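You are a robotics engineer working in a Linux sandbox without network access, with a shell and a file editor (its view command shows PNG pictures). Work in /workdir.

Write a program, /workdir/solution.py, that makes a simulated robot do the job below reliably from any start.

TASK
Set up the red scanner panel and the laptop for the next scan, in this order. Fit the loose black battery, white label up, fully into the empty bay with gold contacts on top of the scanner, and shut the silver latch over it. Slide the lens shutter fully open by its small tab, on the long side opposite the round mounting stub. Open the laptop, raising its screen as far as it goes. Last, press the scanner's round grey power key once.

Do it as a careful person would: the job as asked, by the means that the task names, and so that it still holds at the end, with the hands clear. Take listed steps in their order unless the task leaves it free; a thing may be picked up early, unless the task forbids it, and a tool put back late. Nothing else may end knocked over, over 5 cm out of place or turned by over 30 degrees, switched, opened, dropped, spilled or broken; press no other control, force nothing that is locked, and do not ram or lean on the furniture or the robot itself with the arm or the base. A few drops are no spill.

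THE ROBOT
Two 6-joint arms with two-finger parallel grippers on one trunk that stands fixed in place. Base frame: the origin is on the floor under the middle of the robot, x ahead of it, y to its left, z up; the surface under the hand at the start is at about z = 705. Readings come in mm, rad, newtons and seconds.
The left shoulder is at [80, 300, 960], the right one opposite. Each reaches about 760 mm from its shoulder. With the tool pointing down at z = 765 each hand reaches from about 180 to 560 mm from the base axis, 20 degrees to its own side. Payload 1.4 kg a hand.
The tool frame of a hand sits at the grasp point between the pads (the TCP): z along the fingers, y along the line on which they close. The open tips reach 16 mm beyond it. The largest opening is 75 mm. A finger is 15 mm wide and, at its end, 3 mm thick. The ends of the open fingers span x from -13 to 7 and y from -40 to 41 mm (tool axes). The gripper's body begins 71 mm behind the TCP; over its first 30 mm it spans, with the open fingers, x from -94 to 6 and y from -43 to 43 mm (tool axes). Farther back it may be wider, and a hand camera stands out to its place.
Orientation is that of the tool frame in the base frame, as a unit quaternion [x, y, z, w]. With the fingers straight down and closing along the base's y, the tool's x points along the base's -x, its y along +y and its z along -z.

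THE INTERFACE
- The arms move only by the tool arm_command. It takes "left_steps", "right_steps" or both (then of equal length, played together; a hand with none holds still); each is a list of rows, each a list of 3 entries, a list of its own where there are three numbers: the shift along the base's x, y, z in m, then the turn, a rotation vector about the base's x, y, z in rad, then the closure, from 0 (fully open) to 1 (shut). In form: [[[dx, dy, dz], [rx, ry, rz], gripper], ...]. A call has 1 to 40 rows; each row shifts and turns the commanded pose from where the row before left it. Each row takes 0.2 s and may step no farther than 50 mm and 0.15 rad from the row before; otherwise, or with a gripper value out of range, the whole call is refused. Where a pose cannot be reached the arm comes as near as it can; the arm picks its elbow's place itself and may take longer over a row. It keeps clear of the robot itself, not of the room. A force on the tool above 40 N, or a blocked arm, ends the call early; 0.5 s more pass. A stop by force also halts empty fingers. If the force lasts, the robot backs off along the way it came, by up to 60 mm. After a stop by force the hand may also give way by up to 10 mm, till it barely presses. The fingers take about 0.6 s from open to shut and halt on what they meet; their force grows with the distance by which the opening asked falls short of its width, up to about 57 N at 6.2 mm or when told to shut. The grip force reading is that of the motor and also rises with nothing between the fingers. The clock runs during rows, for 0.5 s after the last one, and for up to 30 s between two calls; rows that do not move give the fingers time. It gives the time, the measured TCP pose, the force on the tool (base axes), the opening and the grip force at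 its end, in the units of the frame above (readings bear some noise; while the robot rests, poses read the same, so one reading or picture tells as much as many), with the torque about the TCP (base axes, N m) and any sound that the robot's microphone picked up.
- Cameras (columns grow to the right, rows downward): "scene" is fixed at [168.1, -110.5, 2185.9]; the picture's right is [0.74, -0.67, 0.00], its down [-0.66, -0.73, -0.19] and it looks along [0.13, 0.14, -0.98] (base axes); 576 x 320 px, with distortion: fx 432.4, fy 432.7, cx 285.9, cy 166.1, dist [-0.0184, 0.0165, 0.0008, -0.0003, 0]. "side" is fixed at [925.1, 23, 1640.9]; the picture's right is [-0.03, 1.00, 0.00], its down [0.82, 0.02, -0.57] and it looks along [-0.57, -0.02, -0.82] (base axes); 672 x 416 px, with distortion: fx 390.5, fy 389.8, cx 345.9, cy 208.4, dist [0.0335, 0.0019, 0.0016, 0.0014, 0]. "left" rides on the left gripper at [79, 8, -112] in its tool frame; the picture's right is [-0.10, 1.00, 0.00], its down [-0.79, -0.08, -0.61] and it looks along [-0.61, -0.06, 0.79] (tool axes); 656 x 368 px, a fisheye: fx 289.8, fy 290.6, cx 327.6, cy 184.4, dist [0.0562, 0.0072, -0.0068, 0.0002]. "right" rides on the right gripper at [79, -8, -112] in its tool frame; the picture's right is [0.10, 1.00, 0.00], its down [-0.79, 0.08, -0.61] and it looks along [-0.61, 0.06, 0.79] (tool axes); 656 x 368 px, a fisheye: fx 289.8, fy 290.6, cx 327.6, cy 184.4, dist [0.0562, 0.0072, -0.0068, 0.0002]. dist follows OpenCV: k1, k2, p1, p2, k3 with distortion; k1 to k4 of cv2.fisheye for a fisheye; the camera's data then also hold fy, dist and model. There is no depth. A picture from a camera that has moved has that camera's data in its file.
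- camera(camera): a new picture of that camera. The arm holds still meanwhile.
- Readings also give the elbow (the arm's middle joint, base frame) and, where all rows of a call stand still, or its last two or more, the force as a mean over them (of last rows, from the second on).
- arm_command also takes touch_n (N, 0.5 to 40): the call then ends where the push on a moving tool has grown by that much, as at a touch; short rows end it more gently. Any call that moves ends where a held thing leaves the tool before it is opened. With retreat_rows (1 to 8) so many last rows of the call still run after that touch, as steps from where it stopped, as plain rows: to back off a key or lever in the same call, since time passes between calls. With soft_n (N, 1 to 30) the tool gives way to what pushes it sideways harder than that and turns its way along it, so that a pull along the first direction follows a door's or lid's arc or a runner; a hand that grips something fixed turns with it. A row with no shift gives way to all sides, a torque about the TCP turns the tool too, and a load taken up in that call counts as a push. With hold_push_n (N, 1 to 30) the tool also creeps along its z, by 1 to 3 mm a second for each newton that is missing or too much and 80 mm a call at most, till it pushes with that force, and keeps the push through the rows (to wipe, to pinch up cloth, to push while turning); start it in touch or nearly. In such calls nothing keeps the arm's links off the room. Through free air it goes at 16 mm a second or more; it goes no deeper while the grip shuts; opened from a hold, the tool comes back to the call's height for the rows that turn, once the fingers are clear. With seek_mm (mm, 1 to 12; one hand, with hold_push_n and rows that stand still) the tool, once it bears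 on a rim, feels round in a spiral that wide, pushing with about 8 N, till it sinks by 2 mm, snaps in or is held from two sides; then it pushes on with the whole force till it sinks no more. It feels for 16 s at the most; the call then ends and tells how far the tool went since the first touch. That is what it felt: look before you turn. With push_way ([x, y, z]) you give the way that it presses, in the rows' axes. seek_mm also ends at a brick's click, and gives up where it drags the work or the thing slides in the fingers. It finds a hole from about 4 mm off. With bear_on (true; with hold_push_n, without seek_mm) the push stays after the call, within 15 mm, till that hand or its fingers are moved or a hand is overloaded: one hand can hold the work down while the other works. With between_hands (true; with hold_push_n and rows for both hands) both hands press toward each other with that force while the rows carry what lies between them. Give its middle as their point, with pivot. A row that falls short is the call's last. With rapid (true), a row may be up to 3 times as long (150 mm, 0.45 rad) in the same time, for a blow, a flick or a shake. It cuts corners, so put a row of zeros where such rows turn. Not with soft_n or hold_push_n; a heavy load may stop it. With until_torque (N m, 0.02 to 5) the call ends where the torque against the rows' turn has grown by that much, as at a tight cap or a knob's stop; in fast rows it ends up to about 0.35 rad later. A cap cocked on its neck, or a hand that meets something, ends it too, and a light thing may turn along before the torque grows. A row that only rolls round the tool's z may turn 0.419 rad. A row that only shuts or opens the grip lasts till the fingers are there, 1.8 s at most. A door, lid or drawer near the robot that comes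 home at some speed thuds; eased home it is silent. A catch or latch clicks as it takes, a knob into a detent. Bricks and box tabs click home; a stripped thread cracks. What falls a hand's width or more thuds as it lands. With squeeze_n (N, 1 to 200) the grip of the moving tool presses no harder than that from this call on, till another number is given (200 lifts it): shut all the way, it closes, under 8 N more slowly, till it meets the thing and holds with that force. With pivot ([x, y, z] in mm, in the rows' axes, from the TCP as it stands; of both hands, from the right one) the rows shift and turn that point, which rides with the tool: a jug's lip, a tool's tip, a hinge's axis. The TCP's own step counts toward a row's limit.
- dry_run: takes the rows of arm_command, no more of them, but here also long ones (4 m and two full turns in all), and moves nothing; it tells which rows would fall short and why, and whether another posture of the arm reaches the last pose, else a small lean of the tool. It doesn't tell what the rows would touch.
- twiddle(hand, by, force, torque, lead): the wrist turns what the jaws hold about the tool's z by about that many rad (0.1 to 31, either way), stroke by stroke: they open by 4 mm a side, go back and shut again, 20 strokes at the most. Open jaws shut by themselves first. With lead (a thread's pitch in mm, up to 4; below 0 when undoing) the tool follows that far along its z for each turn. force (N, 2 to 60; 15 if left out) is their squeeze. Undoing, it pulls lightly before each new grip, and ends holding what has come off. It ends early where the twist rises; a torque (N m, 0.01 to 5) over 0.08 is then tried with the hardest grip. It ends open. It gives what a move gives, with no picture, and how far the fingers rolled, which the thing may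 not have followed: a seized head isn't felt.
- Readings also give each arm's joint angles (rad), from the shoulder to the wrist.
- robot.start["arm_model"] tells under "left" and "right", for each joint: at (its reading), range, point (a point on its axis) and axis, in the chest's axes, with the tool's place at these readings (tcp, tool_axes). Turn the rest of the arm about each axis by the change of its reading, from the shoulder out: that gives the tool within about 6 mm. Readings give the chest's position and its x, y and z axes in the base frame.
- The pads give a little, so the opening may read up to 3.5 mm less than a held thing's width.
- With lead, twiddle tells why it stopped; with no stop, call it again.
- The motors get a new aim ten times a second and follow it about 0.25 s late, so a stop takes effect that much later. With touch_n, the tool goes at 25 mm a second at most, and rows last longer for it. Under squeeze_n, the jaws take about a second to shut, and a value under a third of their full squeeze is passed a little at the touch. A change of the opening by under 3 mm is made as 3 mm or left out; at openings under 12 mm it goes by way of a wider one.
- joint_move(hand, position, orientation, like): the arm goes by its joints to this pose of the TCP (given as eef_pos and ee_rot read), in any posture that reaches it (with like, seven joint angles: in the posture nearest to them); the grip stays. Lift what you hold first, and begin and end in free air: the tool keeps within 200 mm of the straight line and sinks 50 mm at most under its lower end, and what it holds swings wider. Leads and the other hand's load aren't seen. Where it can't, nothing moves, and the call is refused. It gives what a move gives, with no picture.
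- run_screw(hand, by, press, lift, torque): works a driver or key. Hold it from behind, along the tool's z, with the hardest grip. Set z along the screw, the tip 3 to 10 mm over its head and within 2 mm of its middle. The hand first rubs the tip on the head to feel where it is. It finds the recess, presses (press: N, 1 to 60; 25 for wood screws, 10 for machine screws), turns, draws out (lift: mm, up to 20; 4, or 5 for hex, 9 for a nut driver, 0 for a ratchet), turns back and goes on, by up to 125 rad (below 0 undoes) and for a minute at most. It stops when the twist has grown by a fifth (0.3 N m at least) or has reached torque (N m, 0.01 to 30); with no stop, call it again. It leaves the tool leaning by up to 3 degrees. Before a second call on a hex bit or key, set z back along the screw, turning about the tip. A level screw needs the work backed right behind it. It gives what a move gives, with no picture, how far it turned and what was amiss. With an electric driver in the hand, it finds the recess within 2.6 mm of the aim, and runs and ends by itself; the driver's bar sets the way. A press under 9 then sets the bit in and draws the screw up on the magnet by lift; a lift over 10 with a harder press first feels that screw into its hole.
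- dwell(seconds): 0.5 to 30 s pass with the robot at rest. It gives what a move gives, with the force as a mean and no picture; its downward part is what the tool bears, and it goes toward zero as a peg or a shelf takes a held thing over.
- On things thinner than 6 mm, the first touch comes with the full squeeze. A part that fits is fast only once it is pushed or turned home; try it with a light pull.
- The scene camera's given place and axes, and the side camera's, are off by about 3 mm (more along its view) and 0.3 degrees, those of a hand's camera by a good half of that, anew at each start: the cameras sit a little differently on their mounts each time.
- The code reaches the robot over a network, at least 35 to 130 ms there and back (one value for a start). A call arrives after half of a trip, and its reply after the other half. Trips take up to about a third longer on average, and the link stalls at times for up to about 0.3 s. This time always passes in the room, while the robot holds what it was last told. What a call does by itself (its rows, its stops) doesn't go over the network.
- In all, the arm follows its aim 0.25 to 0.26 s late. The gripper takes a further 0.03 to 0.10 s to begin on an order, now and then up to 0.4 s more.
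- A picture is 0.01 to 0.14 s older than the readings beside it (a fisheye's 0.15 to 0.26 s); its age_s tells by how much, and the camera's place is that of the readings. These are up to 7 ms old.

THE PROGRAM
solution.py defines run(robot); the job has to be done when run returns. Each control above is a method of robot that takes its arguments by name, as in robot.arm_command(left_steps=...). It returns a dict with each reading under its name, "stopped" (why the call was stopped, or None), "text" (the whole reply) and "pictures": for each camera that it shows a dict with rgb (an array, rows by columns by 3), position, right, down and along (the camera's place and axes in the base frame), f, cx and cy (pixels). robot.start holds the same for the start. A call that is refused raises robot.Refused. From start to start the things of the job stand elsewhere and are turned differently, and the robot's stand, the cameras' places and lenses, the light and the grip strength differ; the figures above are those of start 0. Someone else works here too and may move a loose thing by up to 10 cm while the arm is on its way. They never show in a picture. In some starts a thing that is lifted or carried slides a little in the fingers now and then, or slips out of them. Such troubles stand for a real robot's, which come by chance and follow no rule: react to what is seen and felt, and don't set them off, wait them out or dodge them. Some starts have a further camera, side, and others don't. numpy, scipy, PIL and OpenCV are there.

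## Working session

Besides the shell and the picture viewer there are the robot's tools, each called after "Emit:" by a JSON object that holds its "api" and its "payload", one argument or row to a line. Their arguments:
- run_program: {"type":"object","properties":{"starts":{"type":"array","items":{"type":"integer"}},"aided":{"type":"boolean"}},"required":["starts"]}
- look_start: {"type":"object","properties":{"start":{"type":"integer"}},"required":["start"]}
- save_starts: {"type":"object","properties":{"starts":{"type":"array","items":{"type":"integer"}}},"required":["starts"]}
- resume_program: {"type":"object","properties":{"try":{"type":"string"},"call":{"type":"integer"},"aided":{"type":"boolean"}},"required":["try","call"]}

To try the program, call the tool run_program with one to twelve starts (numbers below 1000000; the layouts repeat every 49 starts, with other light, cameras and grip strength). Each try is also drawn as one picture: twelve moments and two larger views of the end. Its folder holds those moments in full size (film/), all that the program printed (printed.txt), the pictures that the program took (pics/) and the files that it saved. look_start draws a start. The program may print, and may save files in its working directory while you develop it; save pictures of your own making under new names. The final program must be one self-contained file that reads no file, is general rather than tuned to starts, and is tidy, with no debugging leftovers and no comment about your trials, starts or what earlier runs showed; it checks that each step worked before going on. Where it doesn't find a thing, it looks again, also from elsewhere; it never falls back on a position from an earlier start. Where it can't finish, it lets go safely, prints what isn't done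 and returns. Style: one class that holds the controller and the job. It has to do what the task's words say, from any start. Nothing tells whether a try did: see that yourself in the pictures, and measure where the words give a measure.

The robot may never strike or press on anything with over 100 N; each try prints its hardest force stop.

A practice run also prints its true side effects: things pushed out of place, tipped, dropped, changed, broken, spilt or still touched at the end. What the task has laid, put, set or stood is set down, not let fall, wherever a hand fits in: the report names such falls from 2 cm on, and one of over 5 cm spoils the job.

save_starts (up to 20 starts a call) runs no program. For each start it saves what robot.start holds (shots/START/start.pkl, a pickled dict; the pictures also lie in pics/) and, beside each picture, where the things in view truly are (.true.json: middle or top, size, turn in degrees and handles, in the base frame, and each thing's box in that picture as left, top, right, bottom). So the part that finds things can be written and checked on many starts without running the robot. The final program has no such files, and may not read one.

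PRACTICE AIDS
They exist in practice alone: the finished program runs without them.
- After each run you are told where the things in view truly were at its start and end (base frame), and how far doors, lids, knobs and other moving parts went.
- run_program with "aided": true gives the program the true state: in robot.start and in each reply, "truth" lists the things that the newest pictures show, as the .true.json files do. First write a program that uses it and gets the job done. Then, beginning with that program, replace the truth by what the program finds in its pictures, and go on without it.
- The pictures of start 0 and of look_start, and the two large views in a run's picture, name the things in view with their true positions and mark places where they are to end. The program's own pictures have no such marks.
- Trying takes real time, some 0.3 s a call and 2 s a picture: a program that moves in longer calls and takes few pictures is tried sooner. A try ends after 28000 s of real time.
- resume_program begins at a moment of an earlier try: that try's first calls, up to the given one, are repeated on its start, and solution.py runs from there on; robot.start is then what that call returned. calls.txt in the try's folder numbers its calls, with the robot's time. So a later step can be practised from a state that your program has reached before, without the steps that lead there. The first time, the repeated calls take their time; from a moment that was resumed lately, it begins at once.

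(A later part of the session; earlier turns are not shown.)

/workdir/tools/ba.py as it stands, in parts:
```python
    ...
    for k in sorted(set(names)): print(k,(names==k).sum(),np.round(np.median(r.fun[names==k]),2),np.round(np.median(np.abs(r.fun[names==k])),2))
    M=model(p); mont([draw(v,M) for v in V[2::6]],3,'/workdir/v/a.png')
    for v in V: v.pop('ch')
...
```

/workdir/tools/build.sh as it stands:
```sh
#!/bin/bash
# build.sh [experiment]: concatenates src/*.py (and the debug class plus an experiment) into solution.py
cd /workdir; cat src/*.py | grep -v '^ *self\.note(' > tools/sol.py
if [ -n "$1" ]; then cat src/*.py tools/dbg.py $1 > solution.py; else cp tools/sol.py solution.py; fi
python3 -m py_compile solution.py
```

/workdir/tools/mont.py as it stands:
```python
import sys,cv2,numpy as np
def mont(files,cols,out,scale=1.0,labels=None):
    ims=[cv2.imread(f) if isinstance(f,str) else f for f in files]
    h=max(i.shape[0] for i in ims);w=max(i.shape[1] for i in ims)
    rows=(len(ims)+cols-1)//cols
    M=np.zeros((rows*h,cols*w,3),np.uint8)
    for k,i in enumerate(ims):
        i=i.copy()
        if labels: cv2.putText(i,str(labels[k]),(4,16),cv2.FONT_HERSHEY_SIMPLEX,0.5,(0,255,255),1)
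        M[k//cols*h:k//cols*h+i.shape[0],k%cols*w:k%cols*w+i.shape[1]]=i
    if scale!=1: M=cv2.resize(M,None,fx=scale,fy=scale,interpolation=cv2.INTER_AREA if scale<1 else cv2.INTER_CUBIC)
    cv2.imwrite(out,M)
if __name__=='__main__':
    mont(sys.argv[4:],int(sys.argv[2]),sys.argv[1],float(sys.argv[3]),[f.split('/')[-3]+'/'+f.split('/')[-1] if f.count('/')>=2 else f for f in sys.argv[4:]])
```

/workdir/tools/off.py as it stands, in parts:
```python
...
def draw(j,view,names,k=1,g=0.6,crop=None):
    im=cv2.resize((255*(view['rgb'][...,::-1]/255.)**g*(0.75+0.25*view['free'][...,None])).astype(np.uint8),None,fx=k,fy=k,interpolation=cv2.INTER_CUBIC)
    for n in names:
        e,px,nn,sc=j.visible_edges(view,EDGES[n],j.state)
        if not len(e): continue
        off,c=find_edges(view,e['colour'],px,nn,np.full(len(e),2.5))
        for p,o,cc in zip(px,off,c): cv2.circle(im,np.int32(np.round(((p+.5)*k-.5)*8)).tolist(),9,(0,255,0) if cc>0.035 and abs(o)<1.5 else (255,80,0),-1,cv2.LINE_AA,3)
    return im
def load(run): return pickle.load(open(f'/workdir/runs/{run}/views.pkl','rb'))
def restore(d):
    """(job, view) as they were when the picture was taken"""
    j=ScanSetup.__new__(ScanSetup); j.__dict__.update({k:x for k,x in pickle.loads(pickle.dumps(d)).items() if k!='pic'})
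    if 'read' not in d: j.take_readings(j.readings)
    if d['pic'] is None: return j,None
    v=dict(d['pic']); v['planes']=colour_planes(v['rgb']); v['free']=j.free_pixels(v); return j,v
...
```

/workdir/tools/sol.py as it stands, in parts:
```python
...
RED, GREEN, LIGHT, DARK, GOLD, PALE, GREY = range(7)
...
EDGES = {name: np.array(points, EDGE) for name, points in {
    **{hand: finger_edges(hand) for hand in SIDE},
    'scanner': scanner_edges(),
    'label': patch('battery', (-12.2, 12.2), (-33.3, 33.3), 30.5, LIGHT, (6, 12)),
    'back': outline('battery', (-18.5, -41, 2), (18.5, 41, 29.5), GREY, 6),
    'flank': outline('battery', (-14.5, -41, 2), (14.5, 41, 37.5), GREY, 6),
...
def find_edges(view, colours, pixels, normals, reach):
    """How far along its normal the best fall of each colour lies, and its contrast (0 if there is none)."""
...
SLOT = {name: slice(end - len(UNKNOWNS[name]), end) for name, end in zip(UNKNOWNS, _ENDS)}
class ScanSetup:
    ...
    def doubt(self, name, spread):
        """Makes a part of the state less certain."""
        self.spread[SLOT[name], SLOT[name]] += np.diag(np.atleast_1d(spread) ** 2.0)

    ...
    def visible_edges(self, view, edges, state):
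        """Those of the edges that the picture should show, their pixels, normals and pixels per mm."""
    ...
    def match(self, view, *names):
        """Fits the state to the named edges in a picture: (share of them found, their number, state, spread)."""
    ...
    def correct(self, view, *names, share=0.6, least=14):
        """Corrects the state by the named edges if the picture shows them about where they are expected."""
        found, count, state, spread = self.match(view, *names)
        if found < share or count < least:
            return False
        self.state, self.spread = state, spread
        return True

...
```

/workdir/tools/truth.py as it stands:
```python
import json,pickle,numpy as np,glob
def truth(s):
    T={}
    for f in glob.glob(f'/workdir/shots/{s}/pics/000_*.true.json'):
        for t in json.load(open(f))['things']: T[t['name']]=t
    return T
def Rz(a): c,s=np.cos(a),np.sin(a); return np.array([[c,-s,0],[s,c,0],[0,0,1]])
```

```bash
cd /workdir; tools/build.sh; cat src/20_vision.py | sed -n 1,125p; tools/py <<'EOF'
from off import *
V=load('066_start431')
ims=[]
for i,names in ((17,['flank']),(18,['flank']),(22,['back']),(28,['back']),(29,['back']),(48,['back'])):
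    j,v=restore(V[i+1] if V[i+1]['pic'] is None else V[i]); 
    im=draw(j,v,names); cv2.putText(im,'%d %s'%(i,v['name']),(5,20),0,0.6,(0,255,255),2); ims.append(cv2.resize(im,(656,368)))
cv2.imwrite('/workdir/v/a.png',np.vstack([np.hstack(ims[i:i+2]) for i in (0,2,4)]))
EOF
```

```text
# ------------------------------------------------------------------------ how they look

RED, GREEN, LIGHT, DARK, GOLD, PALE, GREY = range(7)
UP, EAST, NORTH = np.eye(3)[[2, 0, 1]]
EDGE = np.dtype([('point', float, 3), ('along', float, 3), ('out', float, 3), ('face', float, 3),
                 ('colour', int), ('from', int), ('frame', 'U8')])


def line(frame, start, end, out, colour, count, face=UP, seen_from=0):
    """Points on an edge of a coloured face; seen_from limits them to a view from outside (1) or inside (-1)."""
    start, end = np.array(start, float), np.array(end, float)
    return [(start + (k + 0.5) / count * (end - start), unit(end - start), out, face, colour, seen_from, frame)
            for k in range(count)]


def ring(frame, centre, radius, colour, count):
    """Points on the rim of a coloured disc."""
    outs = turn('z', np.arange(count) * 2 * np.pi / count)[:, :3, 0]
    return [(centre + radius * out, np.cross(UP, out), out, UP, colour, 0, frame) for out in outs]


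def patch(frame, xs, ys, z, colour, counts, face=UP):
    """Points on the rim of a coloured rectangle."""
    points = []
    for k, sign in enumerate((-1, 1)):
        inset = 0.06 * (xs[1] - xs[0]), 0.06 * (ys[1] - ys[0])
        points += line(frame, (xs[0] + inset[0], ys[k], z), (xs[1] - inset[0], ys[k], z),
                       sign * NORTH, colour, counts[0], face)
        points += line(frame, (xs[k], ys[0] + inset[1], z), (xs[k], ys[1] - inset[1], z),
                       sign * EAST, colour, counts[1], face)
    return points


def outline(frame, low, high, colour, spacing):
    """Points on all edges of a box, each to be seen only where it bounds the box's silhouette."""
    points, corners, axes = [], np.array([low, high], float), np.eye(3)
    for face, out, a, b in zip(*grid(range(3), range(3), (0, 1), (0, 1))):
        if face != out:
            along = 3 - face - out
            ends = corners.copy()
            ends[:, face], ends[:, out] = corners[a, face], corners[b, out]
            ends[:, along] += 0.05 * (high[along] - low[along]) * np.array([1, -1])
            points += line(frame, *ends, (2 * b - 1) * axes[out], colour,
                           int((high[along] - low[along]) / spacing), (2 * a - 1) * axes[face], -1)
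    return points


def scanner_edges():
    points = line('scanner', (-22.1, -150, 69.8), (-22.1, 45, 69.8), -EAST, RED, 20)
    points += line('scanner', (-21.8, 66, 75.8), (-21.8, 147, 75.8), -EAST, RED, 12, seen_from=1)
    points += line('scanner', (-21.8, 66, 70.0), (-21.8, 147, 70.0), -EAST, RED, 12, seen_from=-1)
    points += line('scanner', (117.5, -150, 71.2), (117.5, 150, 71.2), EAST, RED, 28, seen_from=-1)
    points += line('scanner', (-68, -150, 69), (-68, -35, 69), -EAST, DARK, 8, seen_from=-1)
    points += line('scanner', (-68, 66, 75.5), (-68, 147, 75.5), -EAST, DARK, 8, seen_from=-1)
    for side in (-1, 1):
        points += line('scanner', (-12, 160 * side, 71.2), (110, 160 * side, 71.2), side * NORTH, RED, 14,
                       seen_from=-1)
        for x in (-11.4, 108.5):
            points += ring('scanner', np.array([x, 147.7 * side, 71.5]), 2.3, PALE, 4)
    points += ring('scanner', POWER_KEY, 8.9, LIGHT, 10) + ring('scanner', POWER_KEY + 40 * NORTH, 8.9, GREEN, 10)
    for k in range(-2, 3):
        x = -45.6 + 5.2 * k
        for side in (-1, 1):
            y = 137.5 + 5.2 * side
            points += line('scanner', (x - 1, y, 70.3), (x + 1, y, 70.3), side * NORTH, GOLD, 1)
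    for side in (-1, 1):
        x = -45.6 + 11.8 * side
        points += line('scanner', (x, 133, 70.3), (x, 142, 70.3), side * EAST, GOLD, 3)
    return points


def finger_edges(hand):
    """The outline of the open fingers as the hand's own camera sees it."""
    stretches = (((6.5, 40.7, 11), (6.5, 44.3, -9), NORTH, 7), ((6.5, 46.9, -17), (6.5, 57.35, -42), NORTH, 9),
                 ((-15, 37.5, 4), (-45, 39.5, -29), -NORTH, 12))
    return [point for mirror in np.array([[1, 1, 1], [1, -1, 1]]) for start, end, out, count in stretches
            for point in line(hand, mirror * start, mirror * end, mirror * out, DARK, count, EAST)]


EDGES = {name: np.array(points, EDGE) for name, points in {
    **{hand: finger_edges(hand) for hand in SIDE},
    'scanner': scanner_edges(),
    'label': patch('battery', (-12.2, 12.2), (-33.3, 33.3), 30.5, LIGHT, (6, 12)),
    'back': outline('battery', (-18.5, -41, 2), (18.5, 41, 29.5), GREY, 6),
    'flank': outline('battery', (-14.5, -41, 2), (14.5, 41, 37.5), GREY, 6),
    'laptop': [edge for edge in outline('laptop', (-204, -284, 2), (204, 6, 34), DARK, 14) if edge[0][1] < -30],
    'screen': patch('lid', (-192, 192), (-250, -33), -3.5, LIGHT, (20, 12), -UP),
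    'latch': patch('latch', (-6, 54), (-5.5, 5.5), 103, LIGHT, (24, 0)),
    'shutter': patch('shutter', (124, 140), (7.5, 14.5), 52, LIGHT, (10, 0)),
}.items()}


def spots(xs, ys, z, value, frame=np.eye(4)):
    """Marks (x, y, z, value) that tell where a thing has much (1) or little (0) of a colour."""
    points = carry(frame, np.column_stack(grid(xs, ys, [z])))
    return np.column_stack([points, np.full(len(points), value)])


def laptop_marks(angle):
    lid, across = HINGE @ turn('x', -angle * (angle < 60 * DEG)), np.linspace(-188, 188, 8)
    marks = np.vstack([spots(across, np.linspace(-255, -20, 6), 8, 0, lid), spots(across, [-268], 35, 0),
                       spots([-226, 226], np.linspace(-255, -20, 6), 8, 1, lid),
                       spots(across, [28], 35, 1), spots(across, [-318, -345], 20, 1),
                       spots([-226, 226], [-275, -300], 35, 1)])
    marks[:, 2] = np.round(marks[:, 2] / 25) * 25
    return {LIGHT: marks}


SCANNER_MARKS = {
    RED: np.vstack([spots([-12, 28, 68, 107], np.linspace(-150, 150, 8), 70, 1),
                    spots([-34, 132], np.linspace(-150, 150, 8), 70, 0),
                    spots([-12, 28, 68, 107], [-178, 178], 70, 0)]),
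    LIGHT: np.vstack([spots([-32, -58], [-145, -105, -65, 75, 95, 115], 70, 0),
                      spots([-100, 160], [-145, -105, -65, 75, 110, 145], 70, 1)])}
LABEL_MARKS = {
    LIGHT: np.vstack([spots([-8, 0, 8], np.linspace(-28, 28, 7), 30, 1),
                      spots([-16.5, 16.5], np.linspace(-30, 30, 7), 30, 0),
                      spots([-14, -7, 0, 7, 14], [-38.5, 38.5], 30, 0)])}


def block_marks(half_width, height):
    """Marks of a tipped battery; they spare the middle of its ends, where the contacts may shine."""
    along = np.linspace(-36, 36, 7)
```

View /workdir/v/a.png

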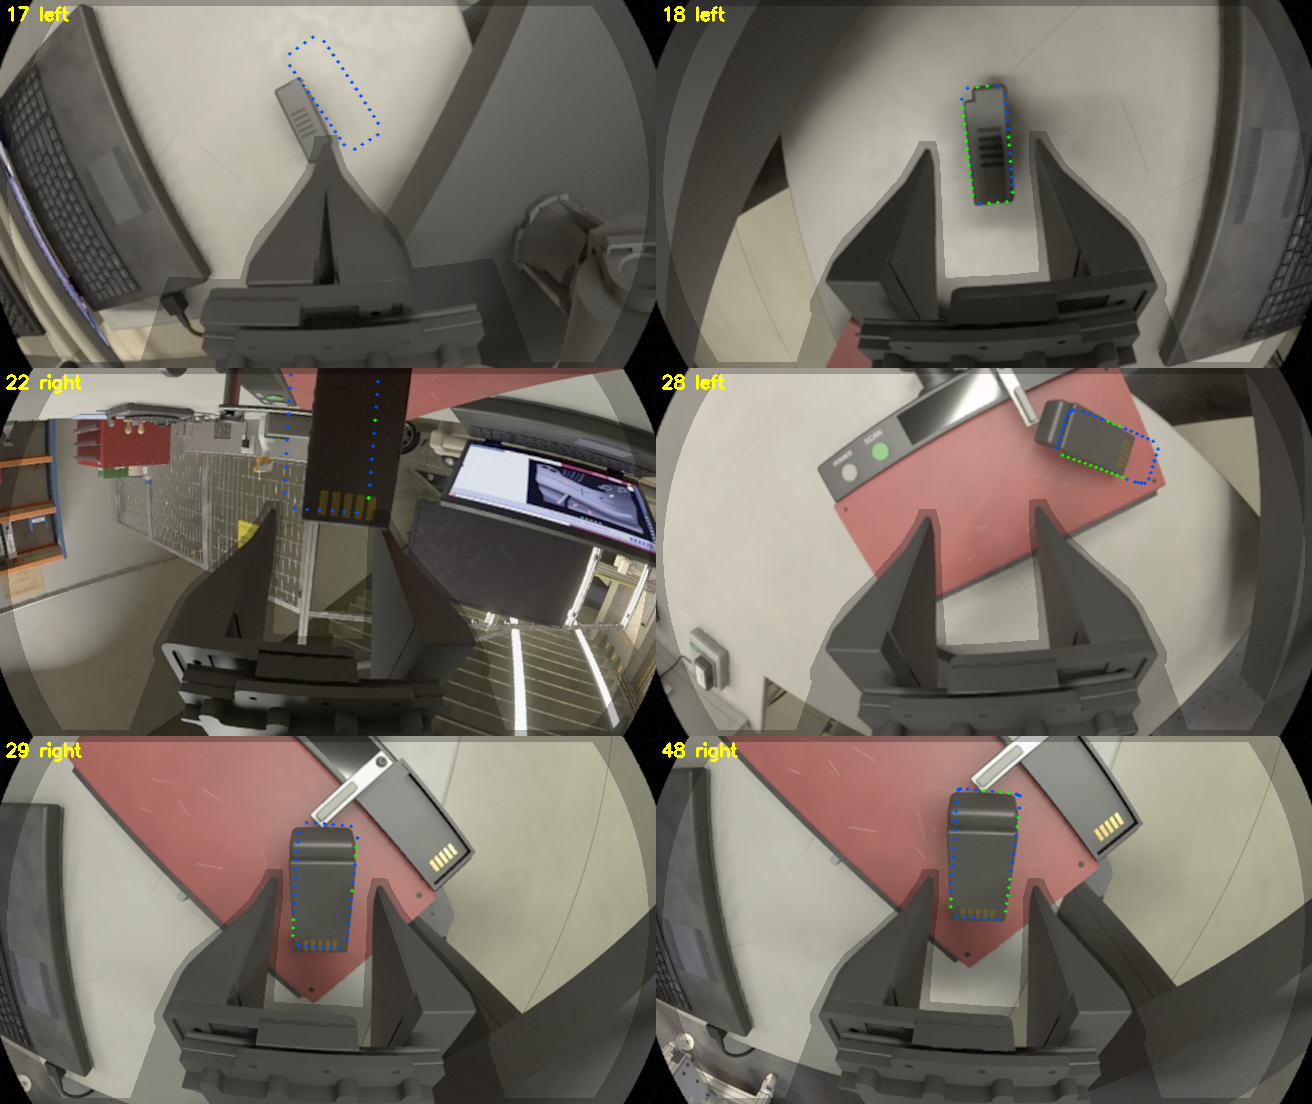

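```bash
cd /workdir && sed -n 125,210p src/20_vision.py; cat src/30_filter.py
```

```text
    along = np.linspace(-36, 36, 7)
    return {GREY: np.vstack([spots(np.array([-0.8, 0.8]) * half_width, along, height, 1),
                             spots([-5, 5], along[2:-2], height, 1),
                             spots([-half_width - 12, half_width + 12], along, height / 2, 0),
                             spots([-12, -4, 4, 12], [-52, 52], height / 2, 0)])}


def project(view, points):
    """The pixels of points given in the camera's frame."""
    x, y, z = np.moveaxis(points, -1, 0)
    k = view['dist']
    if view['model'] == 'fisheye':
        radius = np.hypot(x, y) + 1e-9
        angle = np.arctan2(radius, z)
        square = np.minimum(angle ** 2, 2.5)
        scale = angle * (1 + square * (k[0] + square * (k[1] + square * (k[2] + square * k[3])))) / radius
        u, v = x * scale, y * scale
    else:
        a, b = x / np.maximum(z, 1), y / np.maximum(z, 1)
        square = np.minimum(a * a + b * b, 2)
        scale = 1 + square * (k[0] + square * (k[1] + square * k[4]))
        u = a * scale + 2 * k[2] * a * b + k[3] * (square + 2 * a * a)
        v = b * scale + k[2] * (square + 2 * b * b) + 2 * k[3] * a * b
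    return np.stack([view['f'] * u + view['cx'], view['fy'] * v + view['cy']], -1)


def sample(image, pixels):
    """An image's values at the pixels, 0 outside it."""
    flat = np.clip(pixels.reshape(-1, 2), -1e4, 1e4).astype(np.float32)
    padded = np.vstack([flat, np.zeros((1024 - len(flat) % 1024, 2), np.float32)]).reshape(-1, 1024, 2)
    return cv2.remap(image, padded, None, cv2.INTER_LINEAR).ravel()[:len(flat)].reshape(pixels.shape[:-1])


def colour_planes(rgb):
    """The planes RED to GREY of a picture, freed of its exposure and colour cast."""
    image = cv2.GaussianBlur(rgb.astype(np.float32), (0, 0), 0.7)
    light = image.mean(2)
    bright = image[light >= np.percentile(light, 60)]
    cast = np.median(bright / bright.mean(1, keepdims=True), 0)
    red, green, blue = np.moveaxis(image / np.clip(cast, 0.8, 1.2) / np.percentile(light, 90), -1, 0)
    light = (red + green + blue) / 3
    return np.float32([red - green, green - red, light, -light, red - blue, green - red, 1.5 * green - 2 * red])


def find_edges(view, colours, pixels, normals, reach):
    """How far along its normal the best fall of each colour lies, and its contrast (0 if there is none)."""
    steps = np.arange(-np.ceil(reach.max()) - 1.5, np.ceil(reach.max()) + 1.6, 0.5)
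    middle = pixels[:, None] + normals[:, None] * steps[:, None]
    lanes = middle[:, :, None] + (normals[:, ::-1] * [1, -1])[:, None, None] * np.array([-1, 0, 1])[:, None]
    profile = np.zeros(middle.shape[:2], np.float32)
    for colour in set(colours):
        profile[colours == colour] = sample(view['planes'][colour], lanes[colours == colour]).mean(2)
    light, free = sample(view['planes'][LIGHT], middle), sample(view['free'], middle) > 0.5
    fall, steps = profile[:, :-4] - profile[:, 4:], steps[2:-2]
    contrast = fall / (light[:, :-4] + light[:, 4:] + 0.2)
    peak = (fall[:, 1:-1] >= fall[:, :-2]) & (fall[:, 1:-1] > fall[:, 2:]) & free[:, 3:-3]
    nearness = 1 - 0.6 * (steps[1:-1] / reach[:, None]) ** 2
    worth = peak * np.sqrt(np.maximum(fall * contrast, 0))[:, 1:-1] * (fall[:, 1:-1] > 0) * nearness * (nearness > 0.39)
    rows, best = np.arange(len(pixels)), worth.argmax(1) + 1
    before, top, after = (fall[rows, best + k] for k in (-1, 0, 1))
    offset = steps[best] + 0.25 * (before - after) / np.minimum(before - 2 * top + after, -1e-6)
    found = worth.max(1) > 0
    return offset * found, contrast[rows, best] * found


def box_crossed(origin, points, low, high):
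    """Whether the straight way from origin to each point goes right through the box."""
    way = points - origin
    way = np.where(np.abs(way) < 1e-9, 1e-9, way)
    a, b = (np.add(low, 1.5) - origin) / way, (np.subtract(high, 1.5) - origin) / way
    enter, leave = np.minimum(a, b).max(-1), np.maximum(a, b).min(-1)
    return (enter < leave) & (enter > 0) & (leave < 1)


# What the filter holds, and how uncertain each value is at first.
UNKNOWNS = {'scanner': [0] * 6, 'laptop': [0] * 6, 'battery': [0] * 6, 'latch': [0], 'shutter': [0], 'lid': [0],
            'scene mount': [3, 3, 5] + [0.005] * 3, 'side mount': [3, 3, 5] + [0.005] * 3}
NUDGED = [1.5, 1.5, 1, 0.012, 0.012, 0.01]    # how far a push may have shifted or tipped the scanner
PLAY = np.array([0.003, 0.003, 0.004, 0.008, 0.008, 0.008])
for _hand in SIDE:
    UNKNOWNS.update({_hand: [0.035] * 6, _hand + ' play': list(PLAY), _hand + ' mount': [1.3, 1.3, 2.2] + [0.003] * 3})
_ENDS = np.cumsum([len(spread) for spread in UNKNOWNS.values()])
SLOT = {name: slice(end - len(UNKNOWNS[name]), end) for name, end in zip(UNKNOWNS, _ENDS)}


class ScanSetup:
    """The controller of both arms and the job that it does."""

    def __init__(self, robot):
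        self.robot = robot
        self.heard = ''
        self.take_readings(robot.start)
        self.fixed_cameras = [name for name in ('scene', 'side') if name in robot.start['pictures']]
        self.state = np.zeros(_ENDS[-1])
        self.spread = np.diag(np.concatenate(list(UNKNOWNS.values())) ** 2)
        self.state[SLOT['lid']] = 30 * DEG
        self.anchor = {}
        self.home = {}
        self.done, self.useless = [], []
        self.grasp_cost = GRASP_COST.copy()
        self.holder, self.taken_from = 'room', None
        self.face, self.key_touched = None, False
        self.calibrated = set()
        self.lens = {}
        self.aim = {hand: self.read_joints(hand) for hand in SIDE}
        self.trail = {hand: np.zeros(6) for hand in SIDE}
        self.closure = {hand: 0.0 for hand in SIDE}
        self.last_seen = dict(self.aim)
        self.random = np.random.default_rng(0)

    # ------------------------------------------------------------------ what is known

    def read_joints(self, hand):
        return self.read[hand]

    def take_readings(self, readings):
        """Keeps a reply, and the joint angles that agree best with both its angles and its tool poses."""
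        self.readings, self.read = readings, {}
        for hand in SIDE:
            q = np.delete(np.array(readings[hand + '_joint angles'], float), 2)
            slopes, error = tip_slopes(hand, q), readings[hand + '_eef_pos'] - forward(hand, q)[:3, 3]
            self.read[hand] = q + slopes @ np.linalg.solve(slopes.T @ slopes + 300 ** 2 * np.eye(3), error)
        self.heard += str(readings.get('heard') or '')

    def arm_error(self, hand, state=None):
        state = self.state if state is None else state
        return state[..., SLOT[hand]] + state[..., SLOT[hand + ' play']]

    def joints(self, hand):
        """The joint angles as they truly are."""
        return self.read_joints(hand) + self.arm_error(hand)

    def tool(self, hand):
        return forward(hand, self.joints(hand))

    def width(self, hand):
        return self.readings[hand + '_width']

    def value(self, name):
        return self.state[SLOT[name]][0]

    def frames(self, state=None):
        """The frames of the hands and of all things found so far."""
        state = self.state if state is None else state
        frames = {hand: forward(hand, self.read_joints(hand) + self.arm_error(hand, state)) for hand in SIDE}
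        frames['room'] = np.eye(4)
        for name in ('scanner', 'laptop', 'battery'):
            if name in self.anchor:
                parent = frames[self.holder if name == 'battery' else 'room']
                frames[name] = parent @ self.anchor[name] @ twist(state[..., SLOT[name]])
        latch, shutter, lid = (state[..., SLOT[name].start] for name in ('latch', 'shutter', 'lid'))
        if 'scanner' in frames:
            frames['latch'] = frames['scanner'] @ LATCH_PIVOT @ turn('z', latch)
            frames['shutter'] = frames['scanner'] @ shift(y=shutter)
        if 'laptop' in frames:
            frames['lid'] = frames['laptop'] @ HINGE @ turn('x', -lid)
        return frames

    def frame(self, name):
        return self.frames()[name]

    def assume(self, name, value, spread):
        """Sets a part of the state anew, with the given uncertainty."""
        slot = SLOT[name]
        self.state[slot] = value
        self.spread[slot, :] = self.spread[:, slot] = 0
        self.spread[slot, slot] = np.diag(np.atleast_1d(spread) ** 2.0)

    def place(self, name, pose, spread, holder='room'):
        """Takes a thing to be at the pose; the battery may ride on a hand or on the scanner."""
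        if name == 'battery':
            self.holder = holder
        self.anchor[name] = inverse(self.frame(holder)) @ pose
        self.assume(name, 0, spread)

    @contextmanager
    def supposing(self, name, pose):
        """Takes a thing to be at the pose for the time of a plan."""
        anchor = self.anchor[name]
        self.anchor[name] = pose @ inverse(twist(self.state[SLOT[name]]))
        yield
        self.anchor[name] = anchor

    def riders(self, name):
        """The frames that move with a thing."""
        return RIDERS[name] + ('battery',) * (self.holder == name)

    def doubt(self, name, spread):
        """Makes a part of the state less certain."""
        self.spread[SLOT[name], SLOT[name]] += np.diag(np.atleast_1d(spread) ** 2.0)

    # ------------------------------------------------------------------------- seeing

    def look(self, camera):
        """Takes a picture and prepares it: its colour planes and where the robot does not hide it.

        Open fingers in a hand's own picture tell how its camera sits on the mount.
        """
        view = dict(self.robot.camera(camera=camera)['pictures'][camera], name=camera)
        given = at(view['position'])
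        given[:3, :3] = Rotation.from_matrix(np.array([view['right'], view['down'], view['along']]).T).as_matrix()
        if camera not in self.lens:
            self.lens[camera] = inverse(forward(camera, self.read_joints(camera))) @ given if camera in SIDE else given
        for hand in SIDE:
            slot, moved = SLOT[hand + ' play'], np.abs(self.read_joints(hand) - self.last_seen[hand]).sum()
            kept = np.exp(-moved / 0.8 - 0.02)
            self.state[slot] *= kept
            self.spread[slot, :] *= kept
            self.spread[:, slot] *= kept
            self.doubt(hand + ' play', PLAY * np.sqrt(1 - kept ** 2))
            self.last_seen[hand] = self.read_joints(hand)
        view['planes'], view['free'] = colour_planes(view['rgb']), np.ones(view['rgb'].shape[:2], np.float32)
        if camera in SIDE and self.width(camera) > OPEN - 0.7:
            self.correct(view, camera, share=0.75)
        view['free'] = self.free_pixels(view)
        return view

    def camera_frame(self, view, state=None, frames=None):
        state = self.state if state is None else state
        parent = (frames or self.frames(state))[view['name'] if view['name'] in SIDE else 'room']
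        return parent @ self.lens[view['name']] @ twist(state[..., SLOT[view['name'] + ' mount']])

    def free_pixels(self, view):
        """1 where the picture is not covered by the robot's arms or by the lens's dark corners."""
        hidden = np.zeros(view['rgb'].shape[:2], np.uint8)
        to_camera = inverse(self.camera_frame(view))
        for hand in SIDE:
            frames = arm_frames(hand, self.joints(hand))
            if hand == view['name']:
                half = self.width(hand) / 2
                blocks = [[[x, side * (half + y), z] for z, back, thick in pair for x in (7, back) for y in (0, thick)]
                          for pair in zip(FINGER, FINGER[1:]) for side in (1, -1)]
                blocks += [np.column_stack(grid((7, -60), (y, y + 8), (-63, -110))) for y in range(-48, 48, 8)]
                for block in blocks:
                    corners = project(view, carry(to_camera @ frames[-1], block))
                    cv2.fillConvexPoly(hidden, cv2.convexHull(np.int32(np.round(corners))), 1)
            else:
                balls = np.vstack([finger_balls(self.width(hand)), HAND_BALLS])
                balls[:, :3] = carry(frames[-1], balls[:, :3])
                balls = np.vstack([balls, np.column_stack([link_centres(frames), LINK_RADII])])
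                centres = carry(to_camera, balls[:, :3])
                for pixel, centre, radius in zip(project(view, centres), centres, balls[:, 3] + 10):
                    if centre[2] > radius:
                        cv2.circle(hidden, np.int32(np.round(pixel)).tolist(),
                                   int(view['f'] * radius / norm(centre)), 1, -1)
        rows, columns = np.indices(hidden.shape)
        if view['model'] == 'fisheye':
            hidden[np.hypot(columns - view['cx'], rows - view['cy']) > 1.125 * view['f']] = 1
        hidden[[0, -1]] = hidden[:, [0, -1]] = 1
        size = 11 if view['name'] in SIDE else 5
        return np.float32(1 - cv2.dilate(hidden, np.ones((size, size), np.uint8)))

    def in_sight(self, eye, points, frames, ignore=()):
        """Whether no known thing stands between the eye and each point."""
        clear = np.ones(np.broadcast(eye, points).shape[:-1], bool)
        for part, name, low, high in PARTS:
            if name in frames and name not in ignore:
                inside = inverse(frames[name])
                clear &= ~box_crossed(carry(inside, eye), carry(inside, points), low, high)
        return clear

    def edge_pixels(self, view, edges, state, offset=0):
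        frames = self.frames(state)
        to_camera = inverse(self.camera_frame(view, state, frames))
        points, local = edges['point'] + offset, np.zeros(state.shape[:-1] + (len(edges), 3))
        for name in set(edges['frame']):
            mine = edges['frame'] == name
            local[..., mine, :] = carry(to_camera @ frames[name], points[mine])
        return project(view, local)

    def visible_edges(self, view, edges, state):
        """Those of the edges that the picture should show, their pixels, normals and pixels per mm."""
        frames = self.frames(state)
        eye = self.camera_frame(view, state, frames)[:3, 3]
        points, towards = np.zeros((2, len(edges), 3))
        for name in set(edges['frame']):
            mine = edges['frame'] == name
            points[mine] = carry(frames[name], edges['point'][mine])
            towards[mine] = carry(inverse(frames[name]), eye) - edges['point'][mine]
        pixels = self.edge_pixels(view, edges, state)
        along = unit(self.edge_pixels(view, edges, state, 0.3 * edges['along']) - pixels)
        normals = along[:, ::-1] * [1, -1]
        bounding = edges['from'] < 0
        outside = self.edge_pixels(view, edges, state, 0.3 * (edges['out'] + edges['face'] * bounding[:, None]))
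        outward = ((outside - pixels) * normals).sum(1)
        seen = (((unit(towards) * edges['face']).sum(1) > 0.06 * ~bounding) & (sample(view['free'], pixels) > 0.9)
                & ((towards * edges['out']).sum(1) * edges['from'] >= 0) & self.in_sight(eye, points, frames))
        return edges[seen], pixels[seen], (normals * np.sign(outward)[:, None])[seen], view['f'] / norm(towards[seen])

    def match(self, view, *names):
        """Fits the state to the named edges in a picture: (share of them found, their number, state, spread)."""
        model = np.concatenate([EDGES[name] for name in names])
        values, axes = np.linalg.eigh(self.spread)
        root = (axes * np.sqrt(np.maximum(values, 0)))[:, values > 1e-14]
        step, size = np.zeros(root.shape[1]), root.shape[1]
        for widest in (40, 24, 12, 6, 3.5, 2.5, 2.5):
            state = self.state + root @ step
            edges, pixels, normals, scale = self.visible_edges(view, model, state)
            if len(edges) < 8:
                return 0.0, 0, self.state, self.spread
            moved = self.edge_pixels(view, edges, state + 1e-3 * root.T)
            slope = ((moved - pixels) * normals).sum(2).T / 1e-3
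            reach = np.minimum(widest, 3 * norm(slope) + 2.5)
            offset, contrast = find_edges(view, edges['colour'], pixels, normals, reach)
            found, wanted, miss = contrast > 0.035, offset + slope @ step, offset
            noise = 0.6 if names == ('label',) else 0.8 + 0.6 * scale    # the label's edges are the sharpest
            for _ in range(6):
                weight = found / noise ** 2 / (1 + (miss / np.maximum(reach / 4, 0.8)) ** 2)
                stiffness = np.eye(size) + slope.T @ (slope * weight[:, None])
                step = np.linalg.solve(stiffness, slope.T @ (weight * wanted))
                miss = wanted - slope @ step
        good = found & (np.abs(miss) < 1.2 + 0.3 * scale)
        share = good.mean() if step @ step < 60 else 0.0
        return share, int(good.sum()), self.state + root @ step, root @ np.linalg.solve(stiffness, root.T)

    def correct(self, view, *names, share=0.6, least=14):
        """Corrects the state by the named edges if the picture shows them about where they are expected."""
        found, count, state, spread = self.match(view, *names)
        if found < share or count < least:
            return False
        self.state, self.spread = state, spread
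        return True

    def scan(self, view, name, values, spread, *edges):
        """Tries the values for a moving part and keeps the one whose edges fit best; False if none fits."""
        before, fits = (self.state.copy(), self.spread.copy()), []
        for value in values:
            self.assume(name, value, spread)
            fits.append(self.match(view, *edges))
            self.state, self.spread = before[0].copy(), before[1].copy()
        share, count, state, spread = max(fits, key=lambda fit: fit[0] * fit[1])
        if share < 0.75 or count < 30:
            return False
        self.state, self.spread = state, spread
        return True

    def measure(self, view, name, values):
        """Sets a metal part, which may look light or dark, to the value at which its edges stand out most."""
        scores = []
        for value in values:
            self.assume(name, value, values[1] - values[0])
            _, pixels, normals, _ = self.visible_edges(view, EDGES[name], self.state)
            sides = pixels + normals * np.array([-1.3, 1.3])[:, None, None]
            light, red = (sample(view['planes'][colour], sides) for colour in (LIGHT, RED))
            contrast = np.hypot(np.diff(light, axis=0), np.diff(red, axis=0)) / (light.sum(0) + 0.2)
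            scores.append(np.minimum(contrast, 0.25).sum() / (len(pixels) + 5))
        self.assume(name, values[np.argmax(scores)], values[1] - values[0])
        return self.value(name)

    def may_lie(self, points, face):
        """Whether the battery could lie at the points: on the scanner, or beside it and in front of the laptop.

        A tipped battery is not looked for on the scanner's strip, which is as dark as it is.
        """
        frames = self.frames()
        gaps = {part: box_distance(carry(inverse(frames[name]), points - 10 * UP), np.subtract(low, 20 * UP), high)
                for part, name, low, high in PARTS if name in ('scanner', 'laptop')}
        beside = (np.min(list(gaps.values()), 0) > 12) & (carry(inverse(frames['laptop']), points)[..., 1] < -150)
        on_top = (gaps['scanner'] == 0) & (gaps['strip'] > 12)
        if face == 'label':
            on_top = np.minimum(gaps['scanner'], gaps['strip']) == 0
        return np.where(points[..., 2] > TABLE + 55, on_top, beside & (points[..., 0] > 150))

    def search(self, view, look, marks, centre, radius, step, yaws, floor, count):
        """The poses within radius of centre at which a thing's marks agree best with the picture, with their scores."""
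        pad = int(max(norm(m[:, :2]).max() for m in marks.values()) / step) + 2
        size = 2 * int(radius / step) + 1
        axis = (np.arange(size + 2 * pad) - size // 2 - pad) * step
        xs, ys = np.meshgrid(centre[0] + axis, centre[1] + axis, indexing='ij')
        camera, is_battery = self.camera_frame(view), look not in FOOTING
        things = {name: frame for name, frame in self.frames().items()
                  if name == 'room' or is_battery and name == 'scanner' and floor == TABLE}
        score = np.zeros((len(yaws), size, size), np.float32)
        for colour, points in marks.items():
            layers, blur = {}, 0.35 * step * view['f'] / norm(camera[:3, 3] - [*centre, floor])
            plane = cv2.GaussianBlur(view['planes'][colour], (0, 0), blur)
            for z in set(points[:, 2]):
                world = np.stack([xs, ys, np.full_like(xs, floor + z)], -1).reshape(-1, 3)
                pixels = project(view, carry(inverse(camera), world))
                free = (sample(view['free'], pixels) > 0.9) & self.in_sight(camera[:3, 3], world, things)
                seen = sample(plane, pixels) * free
                layers[z] = np.float32(np.stack([free, seen, seen ** 2]).reshape((3,) + xs.shape))
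            for k, yaw in enumerate(yaws):
                sums = np.zeros((2, 3, size, size), np.float32)
                cells = np.int32(np.round(carry(turn('z', yaw), points[:, :3])[:, :2] / step)) + pad
                for (i, j), (z, much) in zip(cells, points[:, 2:]):
                    sums[int(much)] += layers[z][:, i:i + size, j:j + size]
                total = sums.sum(0)
                number = total[0] + 1e-3
                means = sums[:, 1] / (sums[:, 0] + 1e-3)
                variance = np.maximum(total[2] / number - (total[1] / number) ** 2, 0)
                agreement = (means[1] - means[0]) * np.sqrt(sums[0, 0] * sums[1, 0] / (variance + 0.04 ** 2)) / number
                score[k] += agreement * np.minimum(number / (0.7 * len(points)), 1) / len(marks)
        if is_battery:
            score *= self.may_lie(np.stack([xs, ys, np.full_like(xs, floor)], -1)[pad:-pad, pad:-pad], look)
        best = []
        for _ in range(count):
            k, i, j = np.unravel_index(score.argmax(), score.shape)
            best.append((float(score[k, i, j]), shift(xs[i + pad, 0], ys[0, j + pad], floor) @ turn('z', yaws[k])))
            near = 6
            score[np.abs(wrap(yaws - yaws[k])) < 35 * DEG, max(i - near, 0):i + near, max(j - near, 0):j + near] = -1
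        return best
```

```bash
cd /workdir && tools/py <<'EOF'
from off import *
V=load('066_start431')
ims=[]
for i,n in ((18,'flank'),(29,'back'),(48,'back')):
    j,v=restore(V[i]); j.correct(v,'scanner'); j.doubt('battery',[2,2,0,0,0,0.03])
    sh,c,st,sp=j.match(v,n); print(i,sh,c,np.round(st[SLOT['battery']]-j.state[SLOT['battery']],2)); j.state=st
    e,px,nn,sc=j.visible_edges(v,EDGES[n],j.state); off,cc=find_edges(v,e['colour'],px,nn,np.full(len(e),6))
    print(' '.join('%s:%.1f/%.2f'%(np.int32(p).tolist(),o/s,c) for p,o,c,s in list(zip(e['point'],off,cc,sc))[::2]))
    im=draw(j,v,[n],k=3); c=np.int32(px.mean(0)*3); ims.append(im[max(c[1]-260,0):max(c[1]-260,0)+520,c[0]-170:c[0]+170])
    p=v['planes'][GREY]; p=cv2.resize(np.uint8(np.clip((p+1)*220,0,255)),None,fx=3,fy=3); ims.append(cv2.cvtColor(p[max(c[1]-260,0):max(c[1]-260,0)+520,c[0]-170:c[0]+170],cv2.COLOR_GRAY2BGR))
cv2.imwrite('/workdir/v/a.png',np.hstack(ims[:4]))
EOF
```

```text
18 0.8529411764705882 29 [ 0.1  -0.41  0.09 -0.    0.    0.  ]
[-14, -34, 37]:0.1/0.16 [-14, -22, 37]:0.1/0.14 [-14, -11, 37]:0.2/0.12 [-14, 0, 37]:0.1/0.12 [-14, 11, 37]:0.0/0.11 [-14, 22, 37]:0.1/0.11 [-14, 34, 37]:-0.3/0.02 [14, -28, 37]:0.3/0.11 [14, -17, 37]:0.4/0.08 [14, -5, 37]:1.0/0.04 [14, 5, 37]:0.0/0.05 [14, 17, 37]:0.7/0.03 [14, 28, 37]:0.6/0.02 [-9, -41, 37]:0.7/0.14 [3, -41, 37]:0.3/0.16 [-9, 41, 37]:-3.0/0.01 [3, 41, 37]:0.9/0.10
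29 0.47368421052631576 18 [ 0.05 -0.24  0.06  0.   -0.    0.01]
[-18, -34, 29]:-1.5/0.31 [-18, -22, 29]:-0.3/0.35 [-18, -11, 29]:0.1/0.39 [-18, 0, 29]:0.3/0.39 [-18, 11, 29]:0.2/0.38 [-18, 22, 29]:0.0/0.44 [-18, 34, 29]:0.2/0.42 [18, -28, 29]:0.6/0.01 [18, -17, 29]:-0.7/0.01 [18, -5, 29]:-3.2/0.01 [18, 5, 29]:3.5/0.28 [18, 17, 29]:2.1/0.30 [18, 28, 29]:1.2/0.30 [-13, -41, 29]:1.4/0.21 [-2, -41, 29]:2.0/0.26 [8, -41, 29]:1.2/0.26 [-13, 41, 29]:-0.4/0.40 [-2, 41, 29]:0.4/0.35 [8, 41, 29]:1.2/0.29
48 0.5869565217391305 27 [-0.06 -0.67  0.09  0.   -0.    0.  ]
[-18, -41, 6]:-1.4/0.23 [-18, -41, 18]:-3.5/0.22 [18, -41, 6]:-0.3/0.28 [18, -41, 18]:0.4/0.28 [-13, -41, 2]:1.1/0.37 [-2, -41, 2]:0.7/0.25 [8, -41, 2]:-0.0/0.28 [-18, -34, 29]:-1.2/0.34 [-18, -22, 29]:0.0/0.38 [-18, -11, 29]:0.9/0.39 [-18, 0, 29]:0.7/0.40 [-18, 11, 29]:0.4/0.39 [-18, 22, 29]:0.0/0.43 [-18, 34, 29]:-0.2/0.43 [18, -28, 29]:-0.1/0.00 [18, -17, 29]:-1.8/0.00 [18, -5, 29]:-2.4/0.01 [18, 5, 29]:3.3/0.31 [18, 17, 29]:2.5/0.30 [18, 28, 29]:1.2/0.30 [-13, 41, 29]:-0.4/0.41 [-2, 41, 29]:0.4/0.33 [8, 41, 29]:0.8/0.28
```

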